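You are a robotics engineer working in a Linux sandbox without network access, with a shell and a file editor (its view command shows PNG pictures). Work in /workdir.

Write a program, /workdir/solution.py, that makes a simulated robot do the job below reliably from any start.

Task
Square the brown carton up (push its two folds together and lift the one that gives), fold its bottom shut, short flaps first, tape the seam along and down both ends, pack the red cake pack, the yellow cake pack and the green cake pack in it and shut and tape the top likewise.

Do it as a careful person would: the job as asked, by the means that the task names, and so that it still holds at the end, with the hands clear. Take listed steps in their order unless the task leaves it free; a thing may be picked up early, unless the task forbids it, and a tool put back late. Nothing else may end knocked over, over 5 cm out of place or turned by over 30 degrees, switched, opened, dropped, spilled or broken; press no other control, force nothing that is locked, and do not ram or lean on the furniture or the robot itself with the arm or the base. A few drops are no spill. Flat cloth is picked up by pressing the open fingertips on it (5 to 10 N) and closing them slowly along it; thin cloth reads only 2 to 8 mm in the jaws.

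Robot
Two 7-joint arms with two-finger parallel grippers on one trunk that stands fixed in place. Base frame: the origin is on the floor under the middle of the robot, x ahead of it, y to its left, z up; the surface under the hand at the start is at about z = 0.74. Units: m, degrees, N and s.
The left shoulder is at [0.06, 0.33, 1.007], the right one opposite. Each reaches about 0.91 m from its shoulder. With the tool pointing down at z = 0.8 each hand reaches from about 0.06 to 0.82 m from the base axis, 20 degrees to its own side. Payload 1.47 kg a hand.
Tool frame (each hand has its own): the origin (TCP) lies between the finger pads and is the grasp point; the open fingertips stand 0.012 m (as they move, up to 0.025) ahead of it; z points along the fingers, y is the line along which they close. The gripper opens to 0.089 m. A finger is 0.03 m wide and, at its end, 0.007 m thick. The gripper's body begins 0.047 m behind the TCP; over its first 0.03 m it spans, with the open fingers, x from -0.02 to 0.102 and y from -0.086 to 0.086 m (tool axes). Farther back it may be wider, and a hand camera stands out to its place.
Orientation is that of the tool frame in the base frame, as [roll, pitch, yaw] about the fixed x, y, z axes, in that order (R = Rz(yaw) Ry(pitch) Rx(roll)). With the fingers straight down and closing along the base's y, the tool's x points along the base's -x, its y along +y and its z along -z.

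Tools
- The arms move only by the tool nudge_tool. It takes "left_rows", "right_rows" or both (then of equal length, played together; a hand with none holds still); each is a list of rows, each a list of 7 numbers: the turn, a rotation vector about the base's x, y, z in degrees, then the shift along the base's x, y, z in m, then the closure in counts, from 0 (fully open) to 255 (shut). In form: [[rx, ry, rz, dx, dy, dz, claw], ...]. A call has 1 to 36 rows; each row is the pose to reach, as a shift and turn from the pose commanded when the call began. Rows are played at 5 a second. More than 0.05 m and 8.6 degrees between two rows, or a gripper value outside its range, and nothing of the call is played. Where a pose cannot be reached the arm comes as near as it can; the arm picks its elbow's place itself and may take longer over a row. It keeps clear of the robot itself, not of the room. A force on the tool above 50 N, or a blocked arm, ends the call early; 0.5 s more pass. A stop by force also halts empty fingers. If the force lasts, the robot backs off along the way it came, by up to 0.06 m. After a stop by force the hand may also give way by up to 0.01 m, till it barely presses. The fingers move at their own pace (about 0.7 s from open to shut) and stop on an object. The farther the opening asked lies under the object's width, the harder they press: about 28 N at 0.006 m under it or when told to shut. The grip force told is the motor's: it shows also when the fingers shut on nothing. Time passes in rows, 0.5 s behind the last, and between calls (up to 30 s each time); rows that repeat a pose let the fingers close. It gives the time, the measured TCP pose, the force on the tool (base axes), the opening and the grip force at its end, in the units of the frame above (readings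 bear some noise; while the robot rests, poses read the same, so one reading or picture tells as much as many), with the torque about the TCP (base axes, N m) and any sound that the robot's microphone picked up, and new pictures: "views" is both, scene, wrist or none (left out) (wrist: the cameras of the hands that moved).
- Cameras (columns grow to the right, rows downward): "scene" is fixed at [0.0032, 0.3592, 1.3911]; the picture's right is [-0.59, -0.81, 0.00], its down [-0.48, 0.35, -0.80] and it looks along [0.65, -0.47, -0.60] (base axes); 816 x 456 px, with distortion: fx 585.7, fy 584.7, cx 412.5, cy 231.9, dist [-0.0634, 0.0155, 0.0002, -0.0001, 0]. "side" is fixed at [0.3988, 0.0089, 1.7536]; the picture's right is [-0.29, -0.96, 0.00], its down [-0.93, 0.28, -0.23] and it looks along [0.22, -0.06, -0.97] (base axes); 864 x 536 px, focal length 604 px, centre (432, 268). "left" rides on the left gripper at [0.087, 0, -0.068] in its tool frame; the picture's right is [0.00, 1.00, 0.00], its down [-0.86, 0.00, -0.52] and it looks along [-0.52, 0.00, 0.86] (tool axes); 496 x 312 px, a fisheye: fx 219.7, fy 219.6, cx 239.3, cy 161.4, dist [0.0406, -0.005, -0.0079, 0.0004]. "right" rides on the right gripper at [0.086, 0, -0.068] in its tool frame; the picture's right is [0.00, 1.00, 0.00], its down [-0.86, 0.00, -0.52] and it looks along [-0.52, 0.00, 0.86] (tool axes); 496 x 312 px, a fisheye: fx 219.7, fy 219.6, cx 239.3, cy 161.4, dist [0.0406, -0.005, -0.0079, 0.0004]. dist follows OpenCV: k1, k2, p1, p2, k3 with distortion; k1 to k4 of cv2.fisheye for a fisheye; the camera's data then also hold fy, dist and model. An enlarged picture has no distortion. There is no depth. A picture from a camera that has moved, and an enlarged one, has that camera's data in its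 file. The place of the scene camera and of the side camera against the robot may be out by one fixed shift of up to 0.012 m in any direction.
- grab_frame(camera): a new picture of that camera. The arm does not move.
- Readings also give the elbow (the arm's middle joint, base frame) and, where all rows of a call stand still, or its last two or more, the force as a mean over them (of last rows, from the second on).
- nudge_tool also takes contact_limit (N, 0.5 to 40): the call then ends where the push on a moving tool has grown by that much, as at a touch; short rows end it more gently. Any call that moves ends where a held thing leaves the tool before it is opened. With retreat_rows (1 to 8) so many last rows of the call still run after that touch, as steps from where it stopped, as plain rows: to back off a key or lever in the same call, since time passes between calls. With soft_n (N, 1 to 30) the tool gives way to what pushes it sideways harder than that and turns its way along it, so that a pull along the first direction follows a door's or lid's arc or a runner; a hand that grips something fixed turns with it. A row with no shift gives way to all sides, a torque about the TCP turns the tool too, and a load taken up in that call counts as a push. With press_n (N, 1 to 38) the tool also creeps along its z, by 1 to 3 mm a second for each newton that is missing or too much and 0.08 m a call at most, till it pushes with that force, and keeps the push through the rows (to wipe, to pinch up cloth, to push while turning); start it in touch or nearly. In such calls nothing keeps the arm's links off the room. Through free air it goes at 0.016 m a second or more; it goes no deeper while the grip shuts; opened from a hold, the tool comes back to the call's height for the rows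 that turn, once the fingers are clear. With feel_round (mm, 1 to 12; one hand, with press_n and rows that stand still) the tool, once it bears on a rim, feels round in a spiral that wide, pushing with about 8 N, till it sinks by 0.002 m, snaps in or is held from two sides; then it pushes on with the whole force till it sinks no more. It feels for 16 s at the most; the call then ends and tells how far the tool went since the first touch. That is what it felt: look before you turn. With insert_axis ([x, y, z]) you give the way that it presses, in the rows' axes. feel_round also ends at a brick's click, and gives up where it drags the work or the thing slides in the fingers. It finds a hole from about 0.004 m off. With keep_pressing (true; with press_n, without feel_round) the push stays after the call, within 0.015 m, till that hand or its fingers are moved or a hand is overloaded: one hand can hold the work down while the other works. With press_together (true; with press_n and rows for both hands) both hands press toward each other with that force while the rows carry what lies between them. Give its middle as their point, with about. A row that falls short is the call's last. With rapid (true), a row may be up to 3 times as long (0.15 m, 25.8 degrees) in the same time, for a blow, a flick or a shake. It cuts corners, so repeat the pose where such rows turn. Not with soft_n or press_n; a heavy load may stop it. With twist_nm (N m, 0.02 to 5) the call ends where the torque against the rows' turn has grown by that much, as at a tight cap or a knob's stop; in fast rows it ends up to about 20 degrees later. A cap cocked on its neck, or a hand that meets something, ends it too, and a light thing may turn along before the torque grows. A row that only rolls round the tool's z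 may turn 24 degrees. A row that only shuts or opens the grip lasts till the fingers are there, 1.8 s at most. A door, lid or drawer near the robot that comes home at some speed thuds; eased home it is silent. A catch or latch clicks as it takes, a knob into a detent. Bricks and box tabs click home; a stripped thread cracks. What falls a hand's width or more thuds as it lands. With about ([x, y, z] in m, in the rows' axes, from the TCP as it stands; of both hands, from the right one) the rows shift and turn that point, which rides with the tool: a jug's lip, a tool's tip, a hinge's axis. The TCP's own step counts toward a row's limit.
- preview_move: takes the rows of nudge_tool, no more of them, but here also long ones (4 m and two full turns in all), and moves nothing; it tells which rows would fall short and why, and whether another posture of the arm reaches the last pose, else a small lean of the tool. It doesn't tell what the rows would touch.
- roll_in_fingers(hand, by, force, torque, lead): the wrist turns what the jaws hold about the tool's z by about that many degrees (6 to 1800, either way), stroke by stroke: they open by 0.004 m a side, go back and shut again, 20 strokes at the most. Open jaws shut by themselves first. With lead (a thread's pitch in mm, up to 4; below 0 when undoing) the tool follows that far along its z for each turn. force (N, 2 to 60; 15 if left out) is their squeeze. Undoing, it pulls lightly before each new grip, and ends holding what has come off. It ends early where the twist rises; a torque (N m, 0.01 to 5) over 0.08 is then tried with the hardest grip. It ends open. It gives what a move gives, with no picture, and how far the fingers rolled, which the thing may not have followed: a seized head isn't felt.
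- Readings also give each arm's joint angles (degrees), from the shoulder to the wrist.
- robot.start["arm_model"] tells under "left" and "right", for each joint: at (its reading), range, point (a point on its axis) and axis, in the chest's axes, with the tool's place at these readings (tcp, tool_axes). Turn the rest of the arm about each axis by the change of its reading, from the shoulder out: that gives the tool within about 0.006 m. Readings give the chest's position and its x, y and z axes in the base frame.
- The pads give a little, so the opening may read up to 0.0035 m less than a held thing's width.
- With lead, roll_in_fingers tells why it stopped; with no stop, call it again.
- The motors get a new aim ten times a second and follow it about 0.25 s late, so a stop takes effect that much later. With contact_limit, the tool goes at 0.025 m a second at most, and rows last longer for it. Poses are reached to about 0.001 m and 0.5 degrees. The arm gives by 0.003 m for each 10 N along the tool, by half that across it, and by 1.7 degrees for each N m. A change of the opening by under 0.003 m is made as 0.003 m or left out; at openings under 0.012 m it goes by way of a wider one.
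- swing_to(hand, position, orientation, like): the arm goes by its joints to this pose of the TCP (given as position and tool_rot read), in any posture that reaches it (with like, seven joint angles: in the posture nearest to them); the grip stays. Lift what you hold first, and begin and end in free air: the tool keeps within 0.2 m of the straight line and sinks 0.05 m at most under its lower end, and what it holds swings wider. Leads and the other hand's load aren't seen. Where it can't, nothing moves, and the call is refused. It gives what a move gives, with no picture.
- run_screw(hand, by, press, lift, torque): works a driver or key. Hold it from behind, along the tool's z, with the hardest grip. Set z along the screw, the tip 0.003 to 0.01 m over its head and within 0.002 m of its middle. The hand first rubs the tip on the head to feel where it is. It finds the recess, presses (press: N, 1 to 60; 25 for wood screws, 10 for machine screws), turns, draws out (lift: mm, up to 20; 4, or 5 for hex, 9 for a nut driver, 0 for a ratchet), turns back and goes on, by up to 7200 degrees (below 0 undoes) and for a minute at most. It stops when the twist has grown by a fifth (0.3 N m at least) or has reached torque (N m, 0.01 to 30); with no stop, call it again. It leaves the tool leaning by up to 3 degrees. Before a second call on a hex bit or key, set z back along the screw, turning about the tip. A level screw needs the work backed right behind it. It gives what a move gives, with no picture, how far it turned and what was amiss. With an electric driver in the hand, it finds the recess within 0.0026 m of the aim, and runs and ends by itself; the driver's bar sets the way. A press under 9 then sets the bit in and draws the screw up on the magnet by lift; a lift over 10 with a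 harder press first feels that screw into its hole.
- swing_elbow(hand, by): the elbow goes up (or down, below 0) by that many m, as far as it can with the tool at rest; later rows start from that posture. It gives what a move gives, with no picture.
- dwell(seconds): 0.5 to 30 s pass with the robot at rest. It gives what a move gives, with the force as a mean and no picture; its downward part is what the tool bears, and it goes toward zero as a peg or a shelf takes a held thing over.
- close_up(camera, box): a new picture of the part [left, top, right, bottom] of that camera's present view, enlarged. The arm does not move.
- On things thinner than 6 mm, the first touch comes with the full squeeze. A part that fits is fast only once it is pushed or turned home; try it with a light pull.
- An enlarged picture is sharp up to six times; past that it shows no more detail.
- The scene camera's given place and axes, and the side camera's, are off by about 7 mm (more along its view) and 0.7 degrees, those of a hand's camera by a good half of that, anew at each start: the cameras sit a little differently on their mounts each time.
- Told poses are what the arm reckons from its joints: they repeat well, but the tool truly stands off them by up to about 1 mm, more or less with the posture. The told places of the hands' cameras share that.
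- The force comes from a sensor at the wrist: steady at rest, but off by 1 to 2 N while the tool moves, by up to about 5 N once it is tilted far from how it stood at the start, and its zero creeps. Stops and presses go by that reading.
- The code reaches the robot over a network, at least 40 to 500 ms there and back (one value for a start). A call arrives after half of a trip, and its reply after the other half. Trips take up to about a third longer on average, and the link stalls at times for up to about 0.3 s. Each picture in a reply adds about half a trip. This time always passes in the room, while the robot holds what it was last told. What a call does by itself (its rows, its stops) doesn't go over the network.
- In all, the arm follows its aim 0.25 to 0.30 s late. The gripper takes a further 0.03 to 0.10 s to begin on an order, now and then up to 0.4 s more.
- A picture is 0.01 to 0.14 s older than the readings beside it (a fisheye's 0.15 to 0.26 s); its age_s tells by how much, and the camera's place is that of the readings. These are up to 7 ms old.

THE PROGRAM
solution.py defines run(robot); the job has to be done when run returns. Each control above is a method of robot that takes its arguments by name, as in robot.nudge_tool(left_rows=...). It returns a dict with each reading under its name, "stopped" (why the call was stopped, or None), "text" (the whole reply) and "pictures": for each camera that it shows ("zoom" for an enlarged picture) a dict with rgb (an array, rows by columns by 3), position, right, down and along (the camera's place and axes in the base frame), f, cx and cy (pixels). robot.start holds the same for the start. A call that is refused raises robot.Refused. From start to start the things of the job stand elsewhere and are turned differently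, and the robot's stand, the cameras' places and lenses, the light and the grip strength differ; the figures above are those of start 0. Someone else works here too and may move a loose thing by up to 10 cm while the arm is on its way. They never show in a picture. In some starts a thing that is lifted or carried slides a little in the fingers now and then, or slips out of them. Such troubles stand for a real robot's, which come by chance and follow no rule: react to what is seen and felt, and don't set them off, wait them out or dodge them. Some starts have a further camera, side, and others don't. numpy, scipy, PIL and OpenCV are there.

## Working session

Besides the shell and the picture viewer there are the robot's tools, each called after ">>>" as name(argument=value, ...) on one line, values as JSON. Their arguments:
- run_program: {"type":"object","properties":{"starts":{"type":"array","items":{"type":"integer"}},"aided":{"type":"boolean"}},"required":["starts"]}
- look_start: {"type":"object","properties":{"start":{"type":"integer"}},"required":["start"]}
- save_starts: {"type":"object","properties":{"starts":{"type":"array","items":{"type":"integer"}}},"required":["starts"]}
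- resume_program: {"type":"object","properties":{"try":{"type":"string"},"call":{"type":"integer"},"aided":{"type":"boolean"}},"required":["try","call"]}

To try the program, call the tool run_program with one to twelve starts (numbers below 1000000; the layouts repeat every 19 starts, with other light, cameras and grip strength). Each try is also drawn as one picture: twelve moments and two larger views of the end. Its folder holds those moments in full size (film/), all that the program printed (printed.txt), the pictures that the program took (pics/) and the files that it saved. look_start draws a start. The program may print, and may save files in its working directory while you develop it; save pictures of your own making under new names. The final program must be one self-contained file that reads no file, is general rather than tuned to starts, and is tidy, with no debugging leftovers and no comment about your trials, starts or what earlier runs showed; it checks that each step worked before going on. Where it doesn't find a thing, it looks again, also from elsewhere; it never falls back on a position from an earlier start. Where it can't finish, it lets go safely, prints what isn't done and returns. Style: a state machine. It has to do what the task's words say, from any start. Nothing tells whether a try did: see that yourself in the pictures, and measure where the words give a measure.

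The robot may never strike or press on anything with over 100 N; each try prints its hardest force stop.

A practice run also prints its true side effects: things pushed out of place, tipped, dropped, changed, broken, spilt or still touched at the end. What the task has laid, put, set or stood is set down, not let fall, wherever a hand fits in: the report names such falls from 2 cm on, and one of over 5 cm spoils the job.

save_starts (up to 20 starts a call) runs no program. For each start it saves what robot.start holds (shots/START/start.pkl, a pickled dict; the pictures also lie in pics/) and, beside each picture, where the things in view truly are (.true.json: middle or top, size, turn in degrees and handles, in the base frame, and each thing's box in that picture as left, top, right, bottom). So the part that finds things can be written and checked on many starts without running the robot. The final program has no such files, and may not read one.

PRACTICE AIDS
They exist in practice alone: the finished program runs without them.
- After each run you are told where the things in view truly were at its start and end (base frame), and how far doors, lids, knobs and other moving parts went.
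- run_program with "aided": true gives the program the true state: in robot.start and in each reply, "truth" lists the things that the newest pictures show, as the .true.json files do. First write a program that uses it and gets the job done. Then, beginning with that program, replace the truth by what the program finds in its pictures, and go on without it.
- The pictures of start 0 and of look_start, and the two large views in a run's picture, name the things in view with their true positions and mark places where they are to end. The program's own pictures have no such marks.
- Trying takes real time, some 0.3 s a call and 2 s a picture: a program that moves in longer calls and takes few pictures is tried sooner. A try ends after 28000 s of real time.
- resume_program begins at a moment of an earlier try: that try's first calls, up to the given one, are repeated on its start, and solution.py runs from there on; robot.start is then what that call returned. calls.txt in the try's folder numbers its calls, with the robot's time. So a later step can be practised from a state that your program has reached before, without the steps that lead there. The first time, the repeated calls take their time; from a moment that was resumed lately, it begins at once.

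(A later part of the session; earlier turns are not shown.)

```bash
cd /workdir; ls; ls dev
```

```text
__pycache__
cam.py
dev
last.sh
mk.sh
mont.py
pics
runs
shots
solution.py
start0
v
base0.py
e1.py
e10.py
e11.py
e12.py
e13.py
e14.py
e15.py
e16.py
e2.py
e3.py
e4.py
e5.py
e6.py
e7.py
e8.py
e9.py
fold.py
gun.py
kin.py
lay.py
room.py
sq.py
t0.py
t1.py
```

```bash
cd /workdir; cat dev/base0.py dev/kin.py dev/room.py
```

```text
import numpy as np, json, cv2
from scipy.spatial.transform import Rotation as Rot
X,Y,Z=np.eye(3)
HANDS=('left','right')
def unit(v):
    v=np.asarray(v,float);return v/np.linalg.norm(v)
def frame(z,xhint):
    z=unit(z);x=np.array(xhint,float);x=unit(x-z*(x@z))
    return np.column_stack([x,np.cross(z,x),z])
def rot(axis,deg): return Rot.from_rotvec(unit(axis)*np.radians(deg)).as_matrix()
def heading(deg): return np.array([np.cos(np.radians(deg)),np.sin(np.radians(deg)),0.])
def project(pic,P):
    P=np.asarray(P,float); d=P-pic['position']
    x,y,z=d@pic['right'],d@pic['down'],d@pic['along']
    k=pic.get('dist')
    if pic.get('model')=='fisheye':
        r=np.hypot(x,y)+1e-12;t=np.arctan2(r,z);t2=t*t
        s=t*(1+t2*(k[0]+t2*(k[1]+t2*(k[2]+t2*k[3]))))/r;u,v=x*s,y*s
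    else:
        z=np.where(z>1e-3,z,np.nan);u,v=x/z,y/z
        if k is not None:
            r2=u*u+v*v;s=1+r2*(k[0]+r2*(k[1]+r2*k[4]))
            u,v=u*s+2*k[2]*u*v+k[3]*(r2+2*u*u),v*s+k[2]*(r2+2*v*v)+2*k[3]*u*v
    return np.stack([u*pic['f']+pic['cx'],v*pic.get('fy',pic['f'])+pic['cy']],-1)
_log=open('log.txt','w',buffering=1)
import builtins
def print(*a): builtins.print(*a,file=_log)
class Bot:
    def __init__(s,robot):
        s.r=robot;s.last=robot.start;s.cmd={};s.claw={};s.truth={};s.n=0;s.cams=dict(robot.start.get('pictures') or {})
        s.take(robot.start)
        for h in HANDS:
            s.cmd[h]=s.pose(h);s.claw[h]=int(np.clip(round((0.0888-s.last[h+'_width'])/0.0888*255),0,255))
    def take(s,r):
        if 'left_position' in r: s.last=r
        for t in r.get('truth') or []: s.truth[t['name'].replace('brown carton ','')]=t
        s.fresh=[t['name'].replace('brown carton ','') for t in r.get('truth') or []]
        for c,p in (r.get('pictures') or {}).items(): s.cams[c]=p
        return r
    def call(s,name,**k):
        s.n+=1
        return s.take(getattr(s.r,name)(**k))
    def pose(s,h):
        return np.array(s.last[h+'_position'],float),Rot.from_euler('xyz',s.last[h+'_tool_rot'],degrees=True).as_matrix()
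    def swing(s,h,p,R,like=None):
        k={} if like is None else {'like':[float(v) for v in like]}
        r=s.call('swing_to',hand=h,position=[float(v) for v in p],orientation=[float(v) for v in Rot.from_matrix(R).as_euler('xyz',degrees=True)],**k)
        s.cmd[h]=(np.array(p,float),R) if not r['stopped'] else s.pose(h)
        return r
    def path(s,left=None,right=None,v=0.15,w=35,**opt):
        """waypoints: (p,R,claw) with None = keep; both lists the same length"""
        ways={h:x for h,x in (('left',left),('right',right)) if x}
        cur={h:(*s.cmd[h],s.claw[h]) for h in ways};rows={h:[] for h in ways}
        for i in range(max(map(len,ways.values()))):
            tg={};n=1
            for h,x in ways.items():
                a=cur[h];b=list(x[min(i,len(x)-1)])+[None]*2
                b=[a[j] if b[j] is None else b[j] for j in range(3)];b[0]=np.array(b[0],float);tg[h]=b
                ang=np.degrees(Rot.from_matrix(b[1]@a[1].T).magnitude())
                n=max(n,int(np.ceil(np.linalg.norm(b[0]-a[0])/min(v/5,.048)-1e-6)),int(np.ceil(ang/min(w/5,8.3)-1e-6)))
            for h,b in tg.items():
                a=cur[h];rv=Rot.from_matrix(b[1]@a[1].T).as_rotvec()
                for j in range(1,n+1):
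                    f=j/n;rows[h].append((a[0]+f*(b[0]-a[0]),Rot.from_rotvec(f*rv).as_matrix()@a[1],a[2]+f*(b[2]-a[2])))
                cur[h]=b
        N=len(next(iter(rows.values())))
        for i in range(0,N,36):
            k={}
            for h in rows:
                p0,R0=s.cmd[h]
                k[h+'_rows']=[[*map(float,Rot.from_matrix(R@R0.T).as_rotvec(degrees=True)),*map(float,p-p0),int(round(c))] for p,R,c in rows[h][i:i+36]]
            r=s.call('nudge_tool',**k,**opt)
            for h in rows:
                p,R,c=rows[h][i:i+36][-1];s.claw[h]=int(round(c))
                short=[k for k in r if 'short' in k and h in k]
                if short: print('  SHORT',h,str(r[short[0]])[:120])
                s.cmd[h]=s.pose(h) if r['stopped'] or short or 'press_n' in opt or 'soft_n' in opt else (p,R)
                e=np.linalg.norm(s.pose(h)[0]-p)
                if e>.012 and not r['stopped']: print('  off',h,round(e,4),[k for k in r if k not in s.r.start])
            if r['stopped']:
                print('  stopped:',r['stopped'][:90]);break
        return r
    def go(s,h,p=None,R=None,c=None,**k): return s.path(**{h:[(p,R,c)]},**k)
    def shift(s,h,d,**k): return s.go(h,s.cmd[h][0]+np.array(d,float),**k)
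    def grab(s,cam): return s.call('grab_frame',camera=cam)['pictures'][cam]
    def zoom(s,cam,pt,size,fresh=False):
        pic=s.grab(cam) if fresh or cam not in s.cams else s.cams[cam]
        u=project(pic,pt);half=size/2/np.linalg.norm(np.array(pt)-pic['position'])*pic['f']
        H,W=pic['rgb'].shape[:2]
        b=[max(0,u[0]-half*W/H),max(0,u[1]-half),min(W,u[0]+half*W/H),min(H,u[1]+half)]
        try: return s.call('close_up',camera=cam,box=[int(x) for x in b])['pictures']['zoom']
        except s.r.Refused as e: print(e)
    def show(s,tag=''):
        r=s.last
        print(f"[{s.n}] {tag} t={r['time_s']}",*[f"{h[0].upper()} {r[h+'_position']} F{r[h+'_force']} w{r[h+'_width']} g{r[h+'_finger_force']}".replace(', ',',') for h in HANDS],r.get('sound') or '')
    def joints(s): print('    q',*[s.last[h+'_joint angles'] for h in HANDS])
    def state(s):
        T=s.truth;c=T.get('brown carton')
        print('    carton',c and (c['centre'],c['yaw'],c['tilt'],'*' if 'brown carton' in s.fresh else 'old'),' '.join(''.join(x[0] for x in n.split())+'='+str(T[n]['now']) for n in sorted(s.fresh) if 'now' in T[n] and (abs(T[n]['now'])>.5)))
def lean(d,deg): return unit(-Z*np.cos(np.radians(deg))-d*np.sin(np.radians(deg)))
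def tcp(pt,R,loc): return pt-R@np.array(loc)
def _look(s,cam='side'): s.grab(cam);s.state()
Bot.look=_look
def _best(s,h,poses,pref=None,n=200):
    """posture at poses[0] that can follow all poses"""
    a=s.arm[h];q=a.postures(*poses[0],n)
    if not len(q): print('no posture');return None
    E,M,Q=a.follow(poses,q)
    pts=a.fk(Q.reshape(-1,7))[2].reshape(len(poses),-1,7,3)
    low=np.minimum(pts[:,:,3,2].min(0)-.1,pts[:,:,5,2].min(0))
    now=np.array(s.last[h+'_joint angles'])
    sc=-1e4*np.maximum(E-.001,0)+np.minimum(M,25)+200*np.minimum(low,1.0)+30*pts[:,:,3,2].min(0)-.03*np.abs(q-now).max(1)
    i=np.argmax(sc);print('  best',h,q[i].round(0),'err',E[i].round(4),'margin',M[i].round(0),'elbow z',pts[:,i,3,2].min().round(2),'wrist z',pts[:,i,5,2].min().round(2))
    return q[i]
Bot.best=_best
def arms(b): b.arm={h:Arm(b.r.start if 'arm_model' in b.r.start else MODEL,h) for h in HANDS}
def _preview(s,**ways):
    k={}
    for h,x in ways.items():
        p0,R0=s.cmd[h]
        k[h+'_rows']=[[*map(float,Rot.from_matrix(R@R0.T).as_rotvec(degrees=True)),*map(float,p-p0),s.claw[h]] for p,R in x]
    r=s.r.preview_move(**k);print('  preview',r['text'][:600],{a:v for a,v in r.items() if a not in('text','pictures','truth')});return r
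Bot.preview=_preview
class Arm:
    """Batch kinematics of one arm in the base frame; angles in degrees."""
    def __init__(s,start,h):
        m=start['arm_model'][h];A=np.array(start['chest axes'],float).T;o=np.array(start['chest position'],float)
        s.at=np.array(m['at'],float);s.lo,s.hi=np.array(m['range'],float).T
        s.pt=np.array(m['point'])@A.T+o;s.ax=np.array(m['axis'])@A.T;s.ax/=np.linalg.norm(s.ax,axis=1)[:,None]
        s.p0=A@m['tcp']+o;s.R0=Rot.from_matrix(A@np.array(m['tool_axes'],float).T).as_matrix()
        s.K=np.array([np.cross(np.eye(3),a) for a in s.ax]);s.K2=s.K@s.K
    def fk(s,q):
        q=np.radians(np.atleast_2d(q)-s.at);n=len(q)
        R=np.tile(np.eye(3),(n,1,1));t=np.zeros((n,3));pts=np.empty((n,7,3));axs=np.empty((n,7,3))
        for i in range(7):
            pts[:,i]=R@s.pt[i]+t;axs[:,i]=R@s.ax[i]
            R=R@(np.eye(3)+np.sin(q[:,i,None,None])*s.K[i]+(1-np.cos(q[:,i,None,None]))*s.K2[i])
            t=pts[:,i]-R@s.pt[i]
        return R@s.p0+t,R@s.R0,pts,axs
    def ik(s,p,R,q,steps=40,margin=3):
        q=np.array(np.atleast_2d(q),float)
        for k in range(steps+1):
            pp,RR,pts,axs=s.fk(q)
            e=np.hstack([p-pp,.25*Rot.from_matrix(R@RR.transpose(0,2,1)).as_rotvec()])
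            err=np.linalg.norm(e,axis=1)
            if k==steps or err.max()<2e-4: break
            J=np.concatenate([np.cross(axs,pp[:,None]-pts),.25*axs],2).transpose(0,2,1)
            free=np.ones_like(q)
            for _ in range(2):
                Jf=J*free[:,None,:]
                d=(Jf.transpose(0,2,1)@np.linalg.solve(Jf@Jf.transpose(0,2,1)+(1e-5+.05*err**2)[:,None,None]*np.eye(6),e[...,None]))[...,0]
                free=free*~(((q<=s.lo+margin)&(d<0))|((q>=s.hi-margin)&(d>0)))
            d*=np.minimum(1,.5/np.maximum(np.abs(d).max(1),1e-9))[:,None]
            q=np.clip(q+np.degrees(d),s.lo+margin,s.hi-margin)
        return q,err
    def postures(s,p,R,n=150,seed=0):
        q,err=s.ik(p,R,np.random.default_rng(seed).uniform(s.lo,s.hi,(n,7))*[1,.7,1,.9,1,.8,1],60)
        return q[err<1e-3]
    def follow(s,poses,q):
        """track poses from postures q: worst error, least joint margin, all postures"""
        Q=[];E=0
        for p,R in poses:
            q,err=s.ik(p,R,q,8);Q.append(q);E=np.maximum(E,err)
        Q=np.array(Q)
        return E,np.minimum(Q-s.lo,s.hi-Q).min((0,2)),Q
MODEL={'arm_model': {'left': {'at': [105.64, -29.66, -76.3, 115.69, -29.92, 74.36, -139.89], 'range': [[-175.0, 175.0], [-116.0, 118.0], [-175.0, 175.0], [-3.0, 181.0], [-175.0, 175.0], [-95.0, 178.0], [-175.0, 175.0]], 'point': [[0.06, 0.33, 0.0], [0.06, 0.33, 0.0], [0.0991, 0.4696, 0.2546], [0.1453, 0.4455, 0.2608], [0.436, 0.2505, 0.2326], [0.436, 0.2505, 0.2326], [0.4939, 0.2015, 0.1355]], 'axis': [[0.0, 0.0, -1.0], [0.963, -0.2696, 0.0], [-0.1334, -0.4765, -0.869], [0.4558, 0.7491, -0.4807], [-0.7352, 0.6213, 0.271], [0.6453, 0.764, -0.0007], [0.0016, -0.0003, 1.0]], 'slides': [False, False, False, False, False, False, False], 'tcp': [0.4937, 0.2015, -0.0143], 'tool_axes':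 [[-1.0, 0.0013, 0.0016], [0.0013, 1.0, 0.0003], [-0.0016, 0.0003, -1.0]]}, 'right': {'at': [80.32, -32.34, -47.17, 121.86, -23.36, 82.08, -138.5], 'range': [[-175.0, 175.0], [-116.0, 118.0], [-175.0, 175.0], [-3.0, 181.0], [-175.0, 175.0], [-95.0, 178.0], [-175.0, 175.0]], 'point': [[0.06, -0.33, 0.0], [0.06, -0.33, 0.0], [0.0336, -0.4845, 0.2476], [0.0767, -0.4613, 0.2666], [0.3589, -0.2537, 0.2902], [0.3589, -0.2537, 0.2902], [0.4161, -0.2034, 0.1932]], 'axis': [[0.0, 0.0, 1.0], [-0.9858, 0.1682, 0.0], [-0.09, -0.5273, 0.8449], [-0.566, 0.7251, 0.3923], [0.7435, 0.6545, -0.1371], [-0.6608, 0.7505, -0.0005], [0.0009, 0.0001, -1.0]], 'slides': [False, False, False, False, False, False, False], 'tcp': [0.4162, -0.2034, 0.0434], 'tool_axes': [[-1.0, 0.0024, -0.0009], [0.0024, 1.0, 0.0001], [0.0009, 0.0001, -1.0]]}}, 'chest position': [0.0001, -0.0002, 1.0069], 'chest axes': [[1.0, -0.0002, 0.0], [0.0002, 1.0, 0.0], [0.0, 0.0, 1.0]]}
TABLE=.74
def width_of(c): return max(0.,.0888-.000346*c)
def tip_of(c): return np.interp(c,[0,95,140,255],[.012,.022,.0245,.0245])
def hand_balls(c):
    """(x,y,z,r) in the tool frame; the first 6 are the fingers"""
    w=width_of(c)/2;t=tip_of(c)
    yk=np.interp(w,[0,.028,.044],[.036,.061,.070]);bk=np.interp(w,[0,.028,.044],[.052,.057,.068])
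    B=[(x,s*(w+.003),t-.008,.008) for x in (-.007,.007) for s in (-1,1)]+[(0,s*(w+.002),t-.035,.015) for s in (-1,1)]
    B+=[(0,s*yk,-bk,.018) for s in (-1,1)]+[(0,s*(w+yk)/2,-.035,.015) for s in (-1,1)]
    B+=[(0,s*(.053-r),-b,r) for b,r in ((.068,.022),(.098,.029),(.13,.035)) for s in (-1,0,1)]
    B+=[(0,0,-b,.043) for b in (.17,.21,.25)]+[(-.034,0,-.1,.025),(.087,0,-.068,.023),(.058,0,-.105,.018)]
    return np.array(B)
def balls(arm,q,c,held=None):
    p,R,pts,axs=arm.fk(q);B=hand_balls(c)
    if held is not None: B=np.vstack([B,held])
    S,E,W=pts[:,1],pts[:,3],pts[:,5]
    link=[(W,.062),(W+.25*(E-W),.052),(W+.5*(E-W),.055),(W+.75*(E-W),.065),(E,.075),((E+S)/2,.075),((W+p-.247*R[:,:,2])/2,.05)]
    P=np.concatenate([p[:,None]+B[None,:,:3]@R.transpose(0,2,1),np.stack([x for x,_ in link],1)],1)
    return P,np.r_[B[:,3],[r for _,r in link]]
def box(c,R,size,round=0.): return np.array(c,float),np.array(R,float),np.array(size,float)/2,round
def gap(P,r,boxes):
    d=np.full(P.shape[:-1],1.)
    for c,R,half,round in boxes:
        e=np.abs((P-c)@R)-half
        d=np.minimum(d,np.linalg.norm(np.maximum(e,0),axis=-1)+np.minimum(e.max(-1),0)-round)
    return d-r
FIXED=[box([.5,0,.37],np.eye(3),[1.6,2.4,.74])]
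def seeds(h):
    return np.array([[j1,j2,j3,j4,j5,j6,j7] for j1,j2,j3,j4,j5,j6 in ((30,10,0,100,0,70),(70,-25,-45,115,-20,80),(-20,35,35,95,-25,70),(60,35,-35,95,25,70),(0,10,0,120,80,70),(60,0,0,130,-80,70),(20,-10,40,130,-90,70)) for j7 in (-125,0,125)],float)
def rate(b,h,cands,boxes,touch=(),held=None,start=None,verbose=True):
    """cands: equally long lists of (p,R,claw); returns scores, start postures, all postures"""
    arm=b.arm[h];q0=seeds(h) if start is None else np.atleast_2d(start);m=len(q0);n=len(cands)
    q=np.tile(q0,(n,1));Q=[];err=0;clear=1.;joint=99.;reach=1.
    for k in range(len(cands[0])):
        p=np.repeat([c[k][0] for c in cands],m,0);R=np.repeat([c[k][1] for c in cands],m,0)
        q,e=arm.ik(p,R,q,6 if k else 30);Q.append(q);err=np.maximum(err,e)
        P,r=balls(arm,q,cands[0][k][2],held)
        d=gap(P,r,boxes);d[:,:6]+=.02
        t=touch[k] if len(touch) else ()
        if len(t): d[:,6:]=np.minimum(d[:,6:],gap(P[:,6:],r[6:],t)+.01)
        clear=np.minimum(clear,d.min(1))
        joint=np.minimum(joint,np.minimum(np.minimum(q-arm.lo,arm.hi-q).min(1),np.abs(q[:,5])+5))
        reach=np.minimum(reach,np.minimum(.649-np.linalg.norm(P[:,-7]-arm.pt[1],axis=1),np.minimum(P[:,-3,0]+.04,P[:,-3,2]-1.04)))
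    Q=np.array(Q)
    parts=np.stack([clear/.03,(joint-3)/20,reach/.04,1-err/.002],1)
    score=np.minimum(parts,1).min(1)+.1*np.minimum(parts,1.5).sum(1)+.2*(arm.fk(Q[0])[2][:,3,2]-1.2)
    j=score.reshape(n,m).argmax(1)+m*np.arange(n)
    b.parts=parts[j]
    return score[j],Q[:,j].transpose(1,0,2)
def choose(b,h,options,make,boxes,**k):
    cands=[make(*o) for o in options];s,Q=rate(b,h,cands,boxes,**k);i=int(s.argmax())
    print('  choose',h,options[i],'score',s[i].round(2),'clear/joint/reach/err',b.parts[i].round(2),Q[i,0].round(0),Q[i,-1].round(0))
    if b.parts[i][0]<.8:
        w=(1,)
        for j,q in enumerate(Q[i]):
            P,r=balls(b.arm[h],q,cands[i][j][2],k.get('held'))
            for n,x in enumerate(boxes):
                d=gap(P,r,[x])[0];d[:6]+=.02;w=min(w,(d.min().round(3),'pose',j,'ball',int(d.argmin()),'box',n))
            for n,x in enumerate(k['touch'][j] if 'touch' in k else []):
                d=gap(P,r,[x])[0]+.01;d[:6]=1;w=min(w,(d.min().round(3),'pose',j,'ball',int(d.argmin()),'touch',n))
        print('    tight',w)
    return cands[i],Q[i],options[i]
def joints(b,h): return np.array(b.last[h+'_joint angles'],float)
def other(h): return 'left' if h=='right' else 'right'
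def travel(b,h,q,claw,boxes,held=None):
    """go to posture q through free air"""
    arm=b.arm[h];p,R,_,_=arm.fk(q);p,R=p[0],R[0];o=other(h)
    Po,ro=balls(b.arm[o],joints(b,o),b.claw[o])
    def free(qa,qb):
        P,r=balls(arm,np.linspace(qa,qb,25),min(claw,b.claw[h]),held)
        d=np.minimum(gap(P,r,boxes),(np.linalg.norm(P[:,:,None]-Po[0],axis=-1)-ro).min(-1)-r).min(1)
        return (d-np.minimum(.04,np.linspace(d[0],d[-1],25)-.01)).min()
    p0,R0=b.cmd[h];q0=joints(b,h);own=unit([-.3,.5 if h=='left' else -.5,0]);best=None
    for ua in (0,.06,.12,.2):
        for ub in (0,.06,.12,.2):
            qa,ea=arm.ik(p0+ua*(Z+own),R0,q0);qb,eb=arm.ik(p+ub*(Z+own),R,q)
            if max(ea[0],eb[0])>.001: continue
            v=min(free(qa[0],qb[0]),free(q0,qa[0]),free(qb[0],q),0)*30-ua-ub
            if best is None or v>best[0]: best=(v,ua,ub,qb[0])
    v,ua,ub,qb=best
    if v<-ua-ub-1e-9: print('  travel tight',h,round((v+ua+ub)/30,3))
    if ua: b.go(h,p0+ua*(Z+own),v=.24)
    b.swing(h,p+ub*(Z+own),R,qb)
    if ub or claw!=b.claw[h]: b.go(h,p,R,claw,v=.24)
    e=np.abs(joints(b,h)-q).max()
    if e>10: print('  posture off',h,joints(b,h),q.round(0))
def yawR(d): return rot(Z,d)
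def room(b,gun=True):
    B=list(FIXED)
    for n,t in b.truth.items():
        if 'pack' in n or n=='leaflet' or (gun and n=='blue tape gun'): B.append(box(t['centre'],yawR(t['yaw']),t['size']))
    return B
def carton_boxes(C,R,bottom=(0,0),top=(0,0)):
    """R columns: length, top, back; flap angles (short,long)"""
    B=[box(C,R,[.216,.0944,.166])]
    for sy,(a,c) in ((-1,bottom),(1,top)):
        for s in (-1,1):
            F=R@rot(Z,s*sy*a);B.append(box(C+R@[s*.1065,sy*.0417,0]+F@[0,sy*.0405,0],F,[.003,.081,.154]))
            F=R@rot(X,-s*sy*c);B.append(box(C+R@[0,sy*.0457,s*.0815]+F@[0,sy*.0405,0],F,[.21,.081,.003]))
    return B
def true_carton(b,cams=('side','scene')):
    T={}
    for c in cams:
        b.grab(c);T.update({n:b.truth[n] for n in b.fresh})
    ang=lambda n:np.radians(b.truth[n]['now'])
    th=[np.radians(T[n]['now']) for n in ('left wall','right wall') if n in T]+[np.pi-ang(n) for n in ('back wall',) if n in T];th=th[0]
    d=.08*np.array([np.cos(th),0,np.sin(th)]);M={'brown carton':-d-.0015*Z,'back wall':d+.0015*Z,'left wall':-.1065*X,'right wall':.1065*X}
    for w,c,n,hy in (('front',M['brown carton'],Z,.0457),('back',M['back wall'],-Z,.0457),('left',M['left wall'],np.cross(Y,d/.08),.0417),('right',M['right wall'],-np.cross(Y,d/.08),.0417)):
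        for e,s in (('bottom',-1),('top',1)):
            k=f'{w} {e} flap'
            if k in T: M[k]=c+s*hy*Y+.0407*(s*Y*np.cos(ang(k))+n*np.sin(ang(k)))
    ks=[k for k in M if k in T];A=np.array([M[k] for k in ks]);Bq=np.array([T[k]['centre'] for k in ks])
    r,res=Rot.align_vectors(Bq-Bq.mean(0),A-A.mean(0));R=r.as_matrix();C=Bq.mean(0)-R@A.mean(0)
    up=R[:,np.abs(R[2]).argmax()]
    print('    true C',C.round(4),'yaw %.1f'%np.degrees(np.arctan2(R[1,0],R[0,0])),'top',R[:,1].round(2),'tilt %.1f'%np.degrees(np.arccos(min(1,abs(up[2])))),'th %.1f'%np.degrees(th),' '.join(''.join(x[0] for x in n.split())+'='+str(T[n]['now']) for n in sorted(T) if 'flap' in n and abs(T[n]['now'])>.5))
    return C,R
def rest_height(R): return np.abs(R[2])@[.108,.1267,.083]
def roll(b,C,R,turn,C1,yaw1,rest1,boxes,bottom=(0,0),squeeze=.005,grip=(0,0,0)):
    """squeeze the end walls, turn about the length axis by turn, and set down at C1"""
    ex=R[:,0]*(1 if R[1,0]<0 else -1);yaw0=np.degrees(np.arctan2(ex[1],ex[0]));cl=85
    C1=np.array([C1[0],C1[1],TABLE+rest1]);hi=TABLE+.175
    def at(f,z):
        c=C+f*(C1-C);c[2]=z;return c,rot(Z,f*(yaw1-yaw0))@rot(ex,f*turn)
    way=[at(0,C[2]),at(0,C[2]+.02)]+[at(f,np.interp(f,[0,.3,.7,1],[C[2]+.02,hi,hi,C1[2]+.025])) for f in np.linspace(.1,1,10)]+[at(1,C1[2]+.008),at(1,C1[2]-.001)]
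    gaps=[(0,.04),(0,.012)]+[(i,-squeeze) for i in range(len(way))]+[(-1,.012),(-1,.04)]
    touch=[carton_boxes(way[i][0],way[i][1]@R,bottom) for i,_ in gaps]
    plan={}
    for h,s in (('left',-1),('right',1)):
        def make(gam,r0,cam):
            t=rot(ex,r0*np.sign(-turn))@Z;z=-s*ex*np.cos(np.radians(gam))-t*np.sin(np.radians(gam));T=frame(z,cam*t)
            pt=s*ex*.108+t*.008+R@grip
            return [(way[i][0]+way[i][1]@(tcp(pt,T,[cam*.015,0,tip_of(cl)])+s*ex*g),way[i][1]@T,cl) for i,g in gaps]
        plan[h]=choose(b,h,[(g,r,c) for g in (25,35,45,55) for r in (15,30,45,60,75) for c in (-1,1)],make,boxes,touch=touch)
    for h in HANDS: travel(b,h,plan[h][1][0],cl,boxes+touch[0])
    L,Rr=plan['left'][0],plan['right'][0]
    b.path(left=L[1:2],right=Rr[1:2]);b.path(left=L[2:3],right=Rr[2:3],v=.03);b.show('squeezed')
    b.path(left=L[3:8],right=Rr[3:8],v=.1,w=25);b.show('mid');true_carton(b,('scene',))
    b.path(left=L[8:-3],right=Rr[8:-3],v=.1,w=25);b.show('above');true_carton(b,('scene',))
    b.path(left=L[-3:-2],right=Rr[-3:-2],v=.02);b.show('down');b.joints()
    b.path(left=L[-2:-1],right=Rr[-2:-1],v=.03);b.path(left=L[-1:],right=Rr[-1:])
```

```bash
cd /workdir; cat dev/fold.py dev/gun.py dev/e16.py dev/t0.py dev/t1.py
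```

```text
def on_plane(pt,m,T,c):
    """TCP that puts the fingertips' end, centred over pt, against the plane through pt with normal m"""
    w=width_of(c)/2+.007
    return pt+m*(.015*abs(m@T[:,0])+w*abs(m@T[:,1]))-T[:,2]*tip_of(c)
def flap_pose(H,n,a,r,T,c,off=0):
    t=np.radians(a);u=Z*np.cos(t)+n*np.sin(t);m=-n*np.cos(t)+Z*np.sin(t)
    return on_plane(H+r*u+m*(.0015+off),m,T,c),T,c
def upright(C,R):
    ex=R[:,0]*(1 if R[1,0]<0 else -1);ex[2]=0;ex=unit(ex);ec=np.cross(Z,ex)
    return ex,ec,np.column_stack([ex,Z,-ec])
def tilt_to(d1,a1,d2,a2): return unit(-Z-d1*np.tan(np.radians(a1))-d2*np.tan(np.radians(a2)))
def hand_boxes(b,h,q,c):
    P,r=balls(b.arm[h],q,c);return [box(p,np.eye(3),[0,0,0],x) for p,x in zip(P[0],r)]
def edge_pose(H,n,a,T,c):
    t=np.radians(a);u=Z*np.cos(t)+n*np.sin(t)
    face=flap_pose(H,n,a,.062,T,c)[0]
    edge=H+u*(.081-np.interp(a,[0,25,45],[.004,.004,.002]))-T[:,2]*tip_of(c)
    f=np.interp(a,[40,65],[0,1])
    return edge*(1-f)+face*f,T,c
def long_flaps(b,C,R):
    ex,ec,U=upright(C,R);top=C+Z*.0457;B=room(b)
    def hold(lx,lc,cam,dc):
        T=frame(tilt_to(ex,lx,ec,lc),cam*ec);T=frame(T[:,2],cam*np.cross(T[:,2],ex)*np.sign(np.cross(T[:,2],ex)@ec))
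        p=top+ec*dc-T[:,2]*tip_of(0)-Z*(.05*np.sin(np.radians(lx)))
        return [(p-T[:,2]*d,T,0) for d in (.1,.05,-.008)]
    open_=carton_boxes(C,U,(0,0),(115,0))[1:];sweep=[carton_boxes(C,U,(0,0),(115,a))[8] for a in (30,60,90)]
    H,Q,_=choose(b,'right',[(lx,lc,cam,dc) for lx in (0,8) for lc in (0,8,16) for cam in (-1,1) for dc in (.025,.035,.045)],hold,B,touch=[open_,open_,open_+sweep])
    qh=Q[-1]
    angles=[0,0,10,20,30,40,50,60,70,80,90]
    def fold(lc,lx,dx):
        T=frame(tilt_to(-ec,lc,-ex,lx),-ec);T=frame(T[:,2],-np.cross(T[:,2],ex)*np.sign(np.cross(T[:,2],ex)@ec))
        P=[edge_pose(top-ec*.0815+ex*dx,ec,a,T,255) for a in angles];P[0]=(P[0][0]+Z*.025,T,255);return P
    F,Qf,_=choose(b,'left',[(lc,lx,dx) for lc in (20,30,40) for lx in (0,10,20) for dx in (0,-.03,-.06)],fold,B+hand_boxes(b,'right',qh,0),touch=[open_[:7]+carton_boxes(C,U,(0,0),(100,a))[8:] for a in angles])
    now=carton_boxes(C,U,(0,0),(60,0))
    travel(b,'left',Qf[0],255,B+now);travel(b,'right',Q[0],0,B+now)
    b.path(right=H[1:],v=.08);b.show('hold');true_carton(b)
    b.path(left=F[1:2],v=.04);b.show('edge');true_carton(b,('scene',))
    for i in (2,4,6,8):
        b.path(left=F[i:i+2],v=.06);b.show(angles[i+1]);true_carton(b,('scene',))
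    p,T,_=F[-1];b.path(left=[F[-1],(p-Z*.005,)],v=.04);b.show('pin');true_carton(b,('scene',))
    b.path(right=H[1::-1]);b.show('out');C,R=true_carton(b);ex,ec,U=upright(C,R);top=C+Z*.0457
    angles=[-15,0,15,30,45,60,75,90]
    def push(lc,lx,cam,dx):
        T=frame(tilt_to(ec,lc,ex,lx),rot(Z,cam)@ec)
        return [flap_pose(top+ec*.0815+ex*dx,-ec,a,.064,T,225) for a in angles]
    G,Qg,_=choose(b,'right',[(lc,lx,cam,dx) for lc in (5,15,25) for lx in (0,15,30) for cam in (0,-45,-90,-135,180) for dx in (.02,.05)],push,B+hand_boxes(b,'left',joints(b,'left'),255),touch=[carton_boxes(C,U,(0,0),(90,max(a,0)+8)) for a in angles])
    travel(b,'right',Qg[0],225,B+carton_boxes(C,U,(0,0),(90,0)))
    for i in (1,3,5):
        b.path(right=G[i:i+2],v=.06);b.show(angles[i+1]);true_carton(b,('scene',))
    b.path(right=[G[-1],(G[-1][0]-Z*.004,)],v=.04);b.show('shut');true_carton(b)
    b.call('dwell',seconds=20);b.show()
    b.path(left=[(p+Z*.07-ec*.05,),(p+Z*.12-ec*.08-ex*.1,)],right=[(G[-1][0]+Z*.07+ec*.03,),(G[-1][0]+Z*.12+ex*.12,)],v=.1);true_carton(b)
def scene0(b):
    b.truth.setdefault('blue tape gun',dict(centre=[.66,-.52,.769],yaw=0,size=[.307,.125,.058]))
    b.truth.setdefault('leaflet',dict(centre=[.95,-.13,.87],yaw=-90,size=[.42,.193,.265]))
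ROLLER=np.array([.140,-.049,0]);HANDLE_V=-.0175
def grip_of(tau,cam):
    """tool pose in the gun's frame"""
    t=np.radians(tau);T=frame([np.sin(t),0,-np.cos(t)],cam*np.array([np.cos(t),0,np.sin(t)]))
    return np.array([-.047-.015*np.cos(t)-.024*max(0,np.sin(t)),HANDLE_V,.001]),T
GUN=[(.033,.01,0,.056),(.14,-.049,.013,.016),(.14,-.049,-.013,.016),(.105,-.03,0,.028)]+[(u,HANDLE_V,0,.018) for u in (-.14,-.11)]
def gun_balls(g,T): B=np.array(GUN);return np.column_stack([(B[:,:3]-g)@T,B[:,3]])
def gun_at(roller,d,phi):
    t=np.radians(phi);u=-d*np.cos(t)-Z*np.sin(t);v=-d*np.sin(t)+Z*np.cos(t);G=np.column_stack([u,v,np.cross(u,v)])
    return roller-G@ROLLER,G
def hand_at(top,d,s,z,phi,grip,c=255):
    o,G=gun_at(top+d*s+Z*z,d,phi);return o+G@grip[0],G@grip[1],c
WAY=[(-.15,-.045,95),(-.12,-.045,95),(-.12,0,90),(-.108,.012,85),(-.03,.012,70),(.05,.012,45),(.108,.012,35),(.12,0,35),(.12,-.06,35),(.125,-.06,60),(.16,-.04,60)]
def true_gun(b,cams=('right',)):
    for c in cams:
        b.grab(c)
        if 'blue tape gun' in b.fresh: t=b.truth['blue tape gun'];print('    gun',{k:v for k,v in t.items() if k not in('box','name')});return t
    print('    gun unseen')
def pick_gun(b,grip,B):
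    travel(b,'right',choose(b,'right',[(0,)],lambda _:[(np.array([.56,-.52,.95]),frame(-Z,-Y),0)],B)[1][0],0,B)
    t=true_gun(b,('right','side','scene'));o=np.array(t['centre']);G=yawR(t['yaw'])
    p,T=o+G@grip[0],G@grip[1]
    P,Q,_=choose(b,'right',[(0,)],lambda _:[(p+Z*z,T,60) for z in (.1,.05,0)],FIXED)
    travel(b,'right',Q[0],60,B);b.path(right=P[1:],v=.08);b.show('at gun')
    b.go('right',c=255);b.go('right',c=255);b.show('shut');true_gun(b)
    b.shift('right',Z*.02,v=.04);b.show('lift');b.shift('right',Z*.2,v=.1);b.show('up');print(b.last['right_torque']);true_gun(b)
    return o,G
def hold_seam(b,top,d,s,B,extra=()):
    def mk(l,cam):
        T=frame(lean(d,l),cam*d)
        return [(on_plane(top+d*s+Z*z,Z,T,95),T,95) for z in (.085,.04,-.008)]
    P,Q,_=choose(b,'left',[(l,c) for l in (15,25,35) for c in (-1,1)],mk,B+list(extra))
    return P,Q
def run(robot):
    b=Bot(robot);arms(b);scene0(b);b.claw={'left':255,'right':225}
    C,R=true_carton(b);ex,ec,U=upright(C,R);top=C+Z*.0472;d=-ex
    K=carton_boxes(C,U,(0,0),(90,50));grip=grip_of(25,-1);held=gun_balls(*grip)
    pick_gun(b,grip,room(b)+K)
    B=room(b,False)
    P,Q,_=choose(b,'right',[(0,)],lambda _:[hand_at(top,d,*w,grip) for w in [(-.17,.05,95)]+WAY],B)
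    travel(b,'right',Q[0],255,B+K,held);b.joints();true_gun(b);b.show();print(b.last['right_torque'])
    L,QL=hold_seam(b,top,d,.065,B)
    travel(b,'left',QL[0],95,B+K);b.path(left=L[1:],v=.06);b.show('held');true_carton(b)
    b.path(right=[hand_at(top,d,-.15,-.045,95,grip),hand_at(top,d,-.135,-.045,95,grip)],v=.08);b.show();true_gun(b);b.joints()
    b.zoom('right',top-d*.12-Z*.03,.2);b.zoom('side',top-d*.12,.3,True);b.zoom('scene',top-d*.1,.35,True)
import pickle,sys,numpy as np
from scipy.spatial.transform import Rotation as Rot
src=open('/workdir/dev/base0.py').read().replace("_log=open('log.txt','w',buffering=1)","_log=sys.stdout")
exec(src);exec(open('/workdir/dev/kin.py').read())
np.set_printoptions(precision=3,suppress=True,linewidth=170)
S=pickle.load(open('/workdir/shots/0/start.pkl','rb'))
A={h:Arm(S,h) for h in HANDS}
exec(open('/workdir/dev/room.py').read())
sys.path.insert(0,'/workdir/dev');from lay import things
class Fake: pass
def fake(i):
    b=Fake();b.arm=A;b.truth={k.replace('brown carton ',''):v for k,v in things(i).items()};return b
exec(open('/workdir/dev/t0.py').read());exec(open('/workdir/dev/fold.py').read());exec(open('/workdir/dev/gun.py').read())
b=fake(0)
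hs=list(range(60,211,10))
print('heading         ',' '.join('%5d'%h for h in hs))
for tau,cam in ((48,1),(37,-1)):
    g=grip_of(tau,cam)
    for cx,cy,tz in ((.45,-.15,.9135),(.52,-.15,.9135),(.58,-.15,.9135),(.45,-.15,.834),(.58,-.15,.834),(.52,-.25,.9135)):
        c=[[hand_at(np.array([cx,cy,tz]),heading(h),*w,g) for w in WAY] for h in hs]
        s,Q=rate(b,'right',c,FIXED)
        print(tau,cam,cx,cy,'%.2f'%tz,' '.join('%4.1f%s'%(max(-.9,x.min()),'cjre'[x.argmin()]) for x in b.parts))
        if cx==.52 and cy==-.15:
            for k in (3,7,10): print('      ',hs[k],Q[k,0].round(0),Q[k,6].round(0),Q[k,8].round(0))
```

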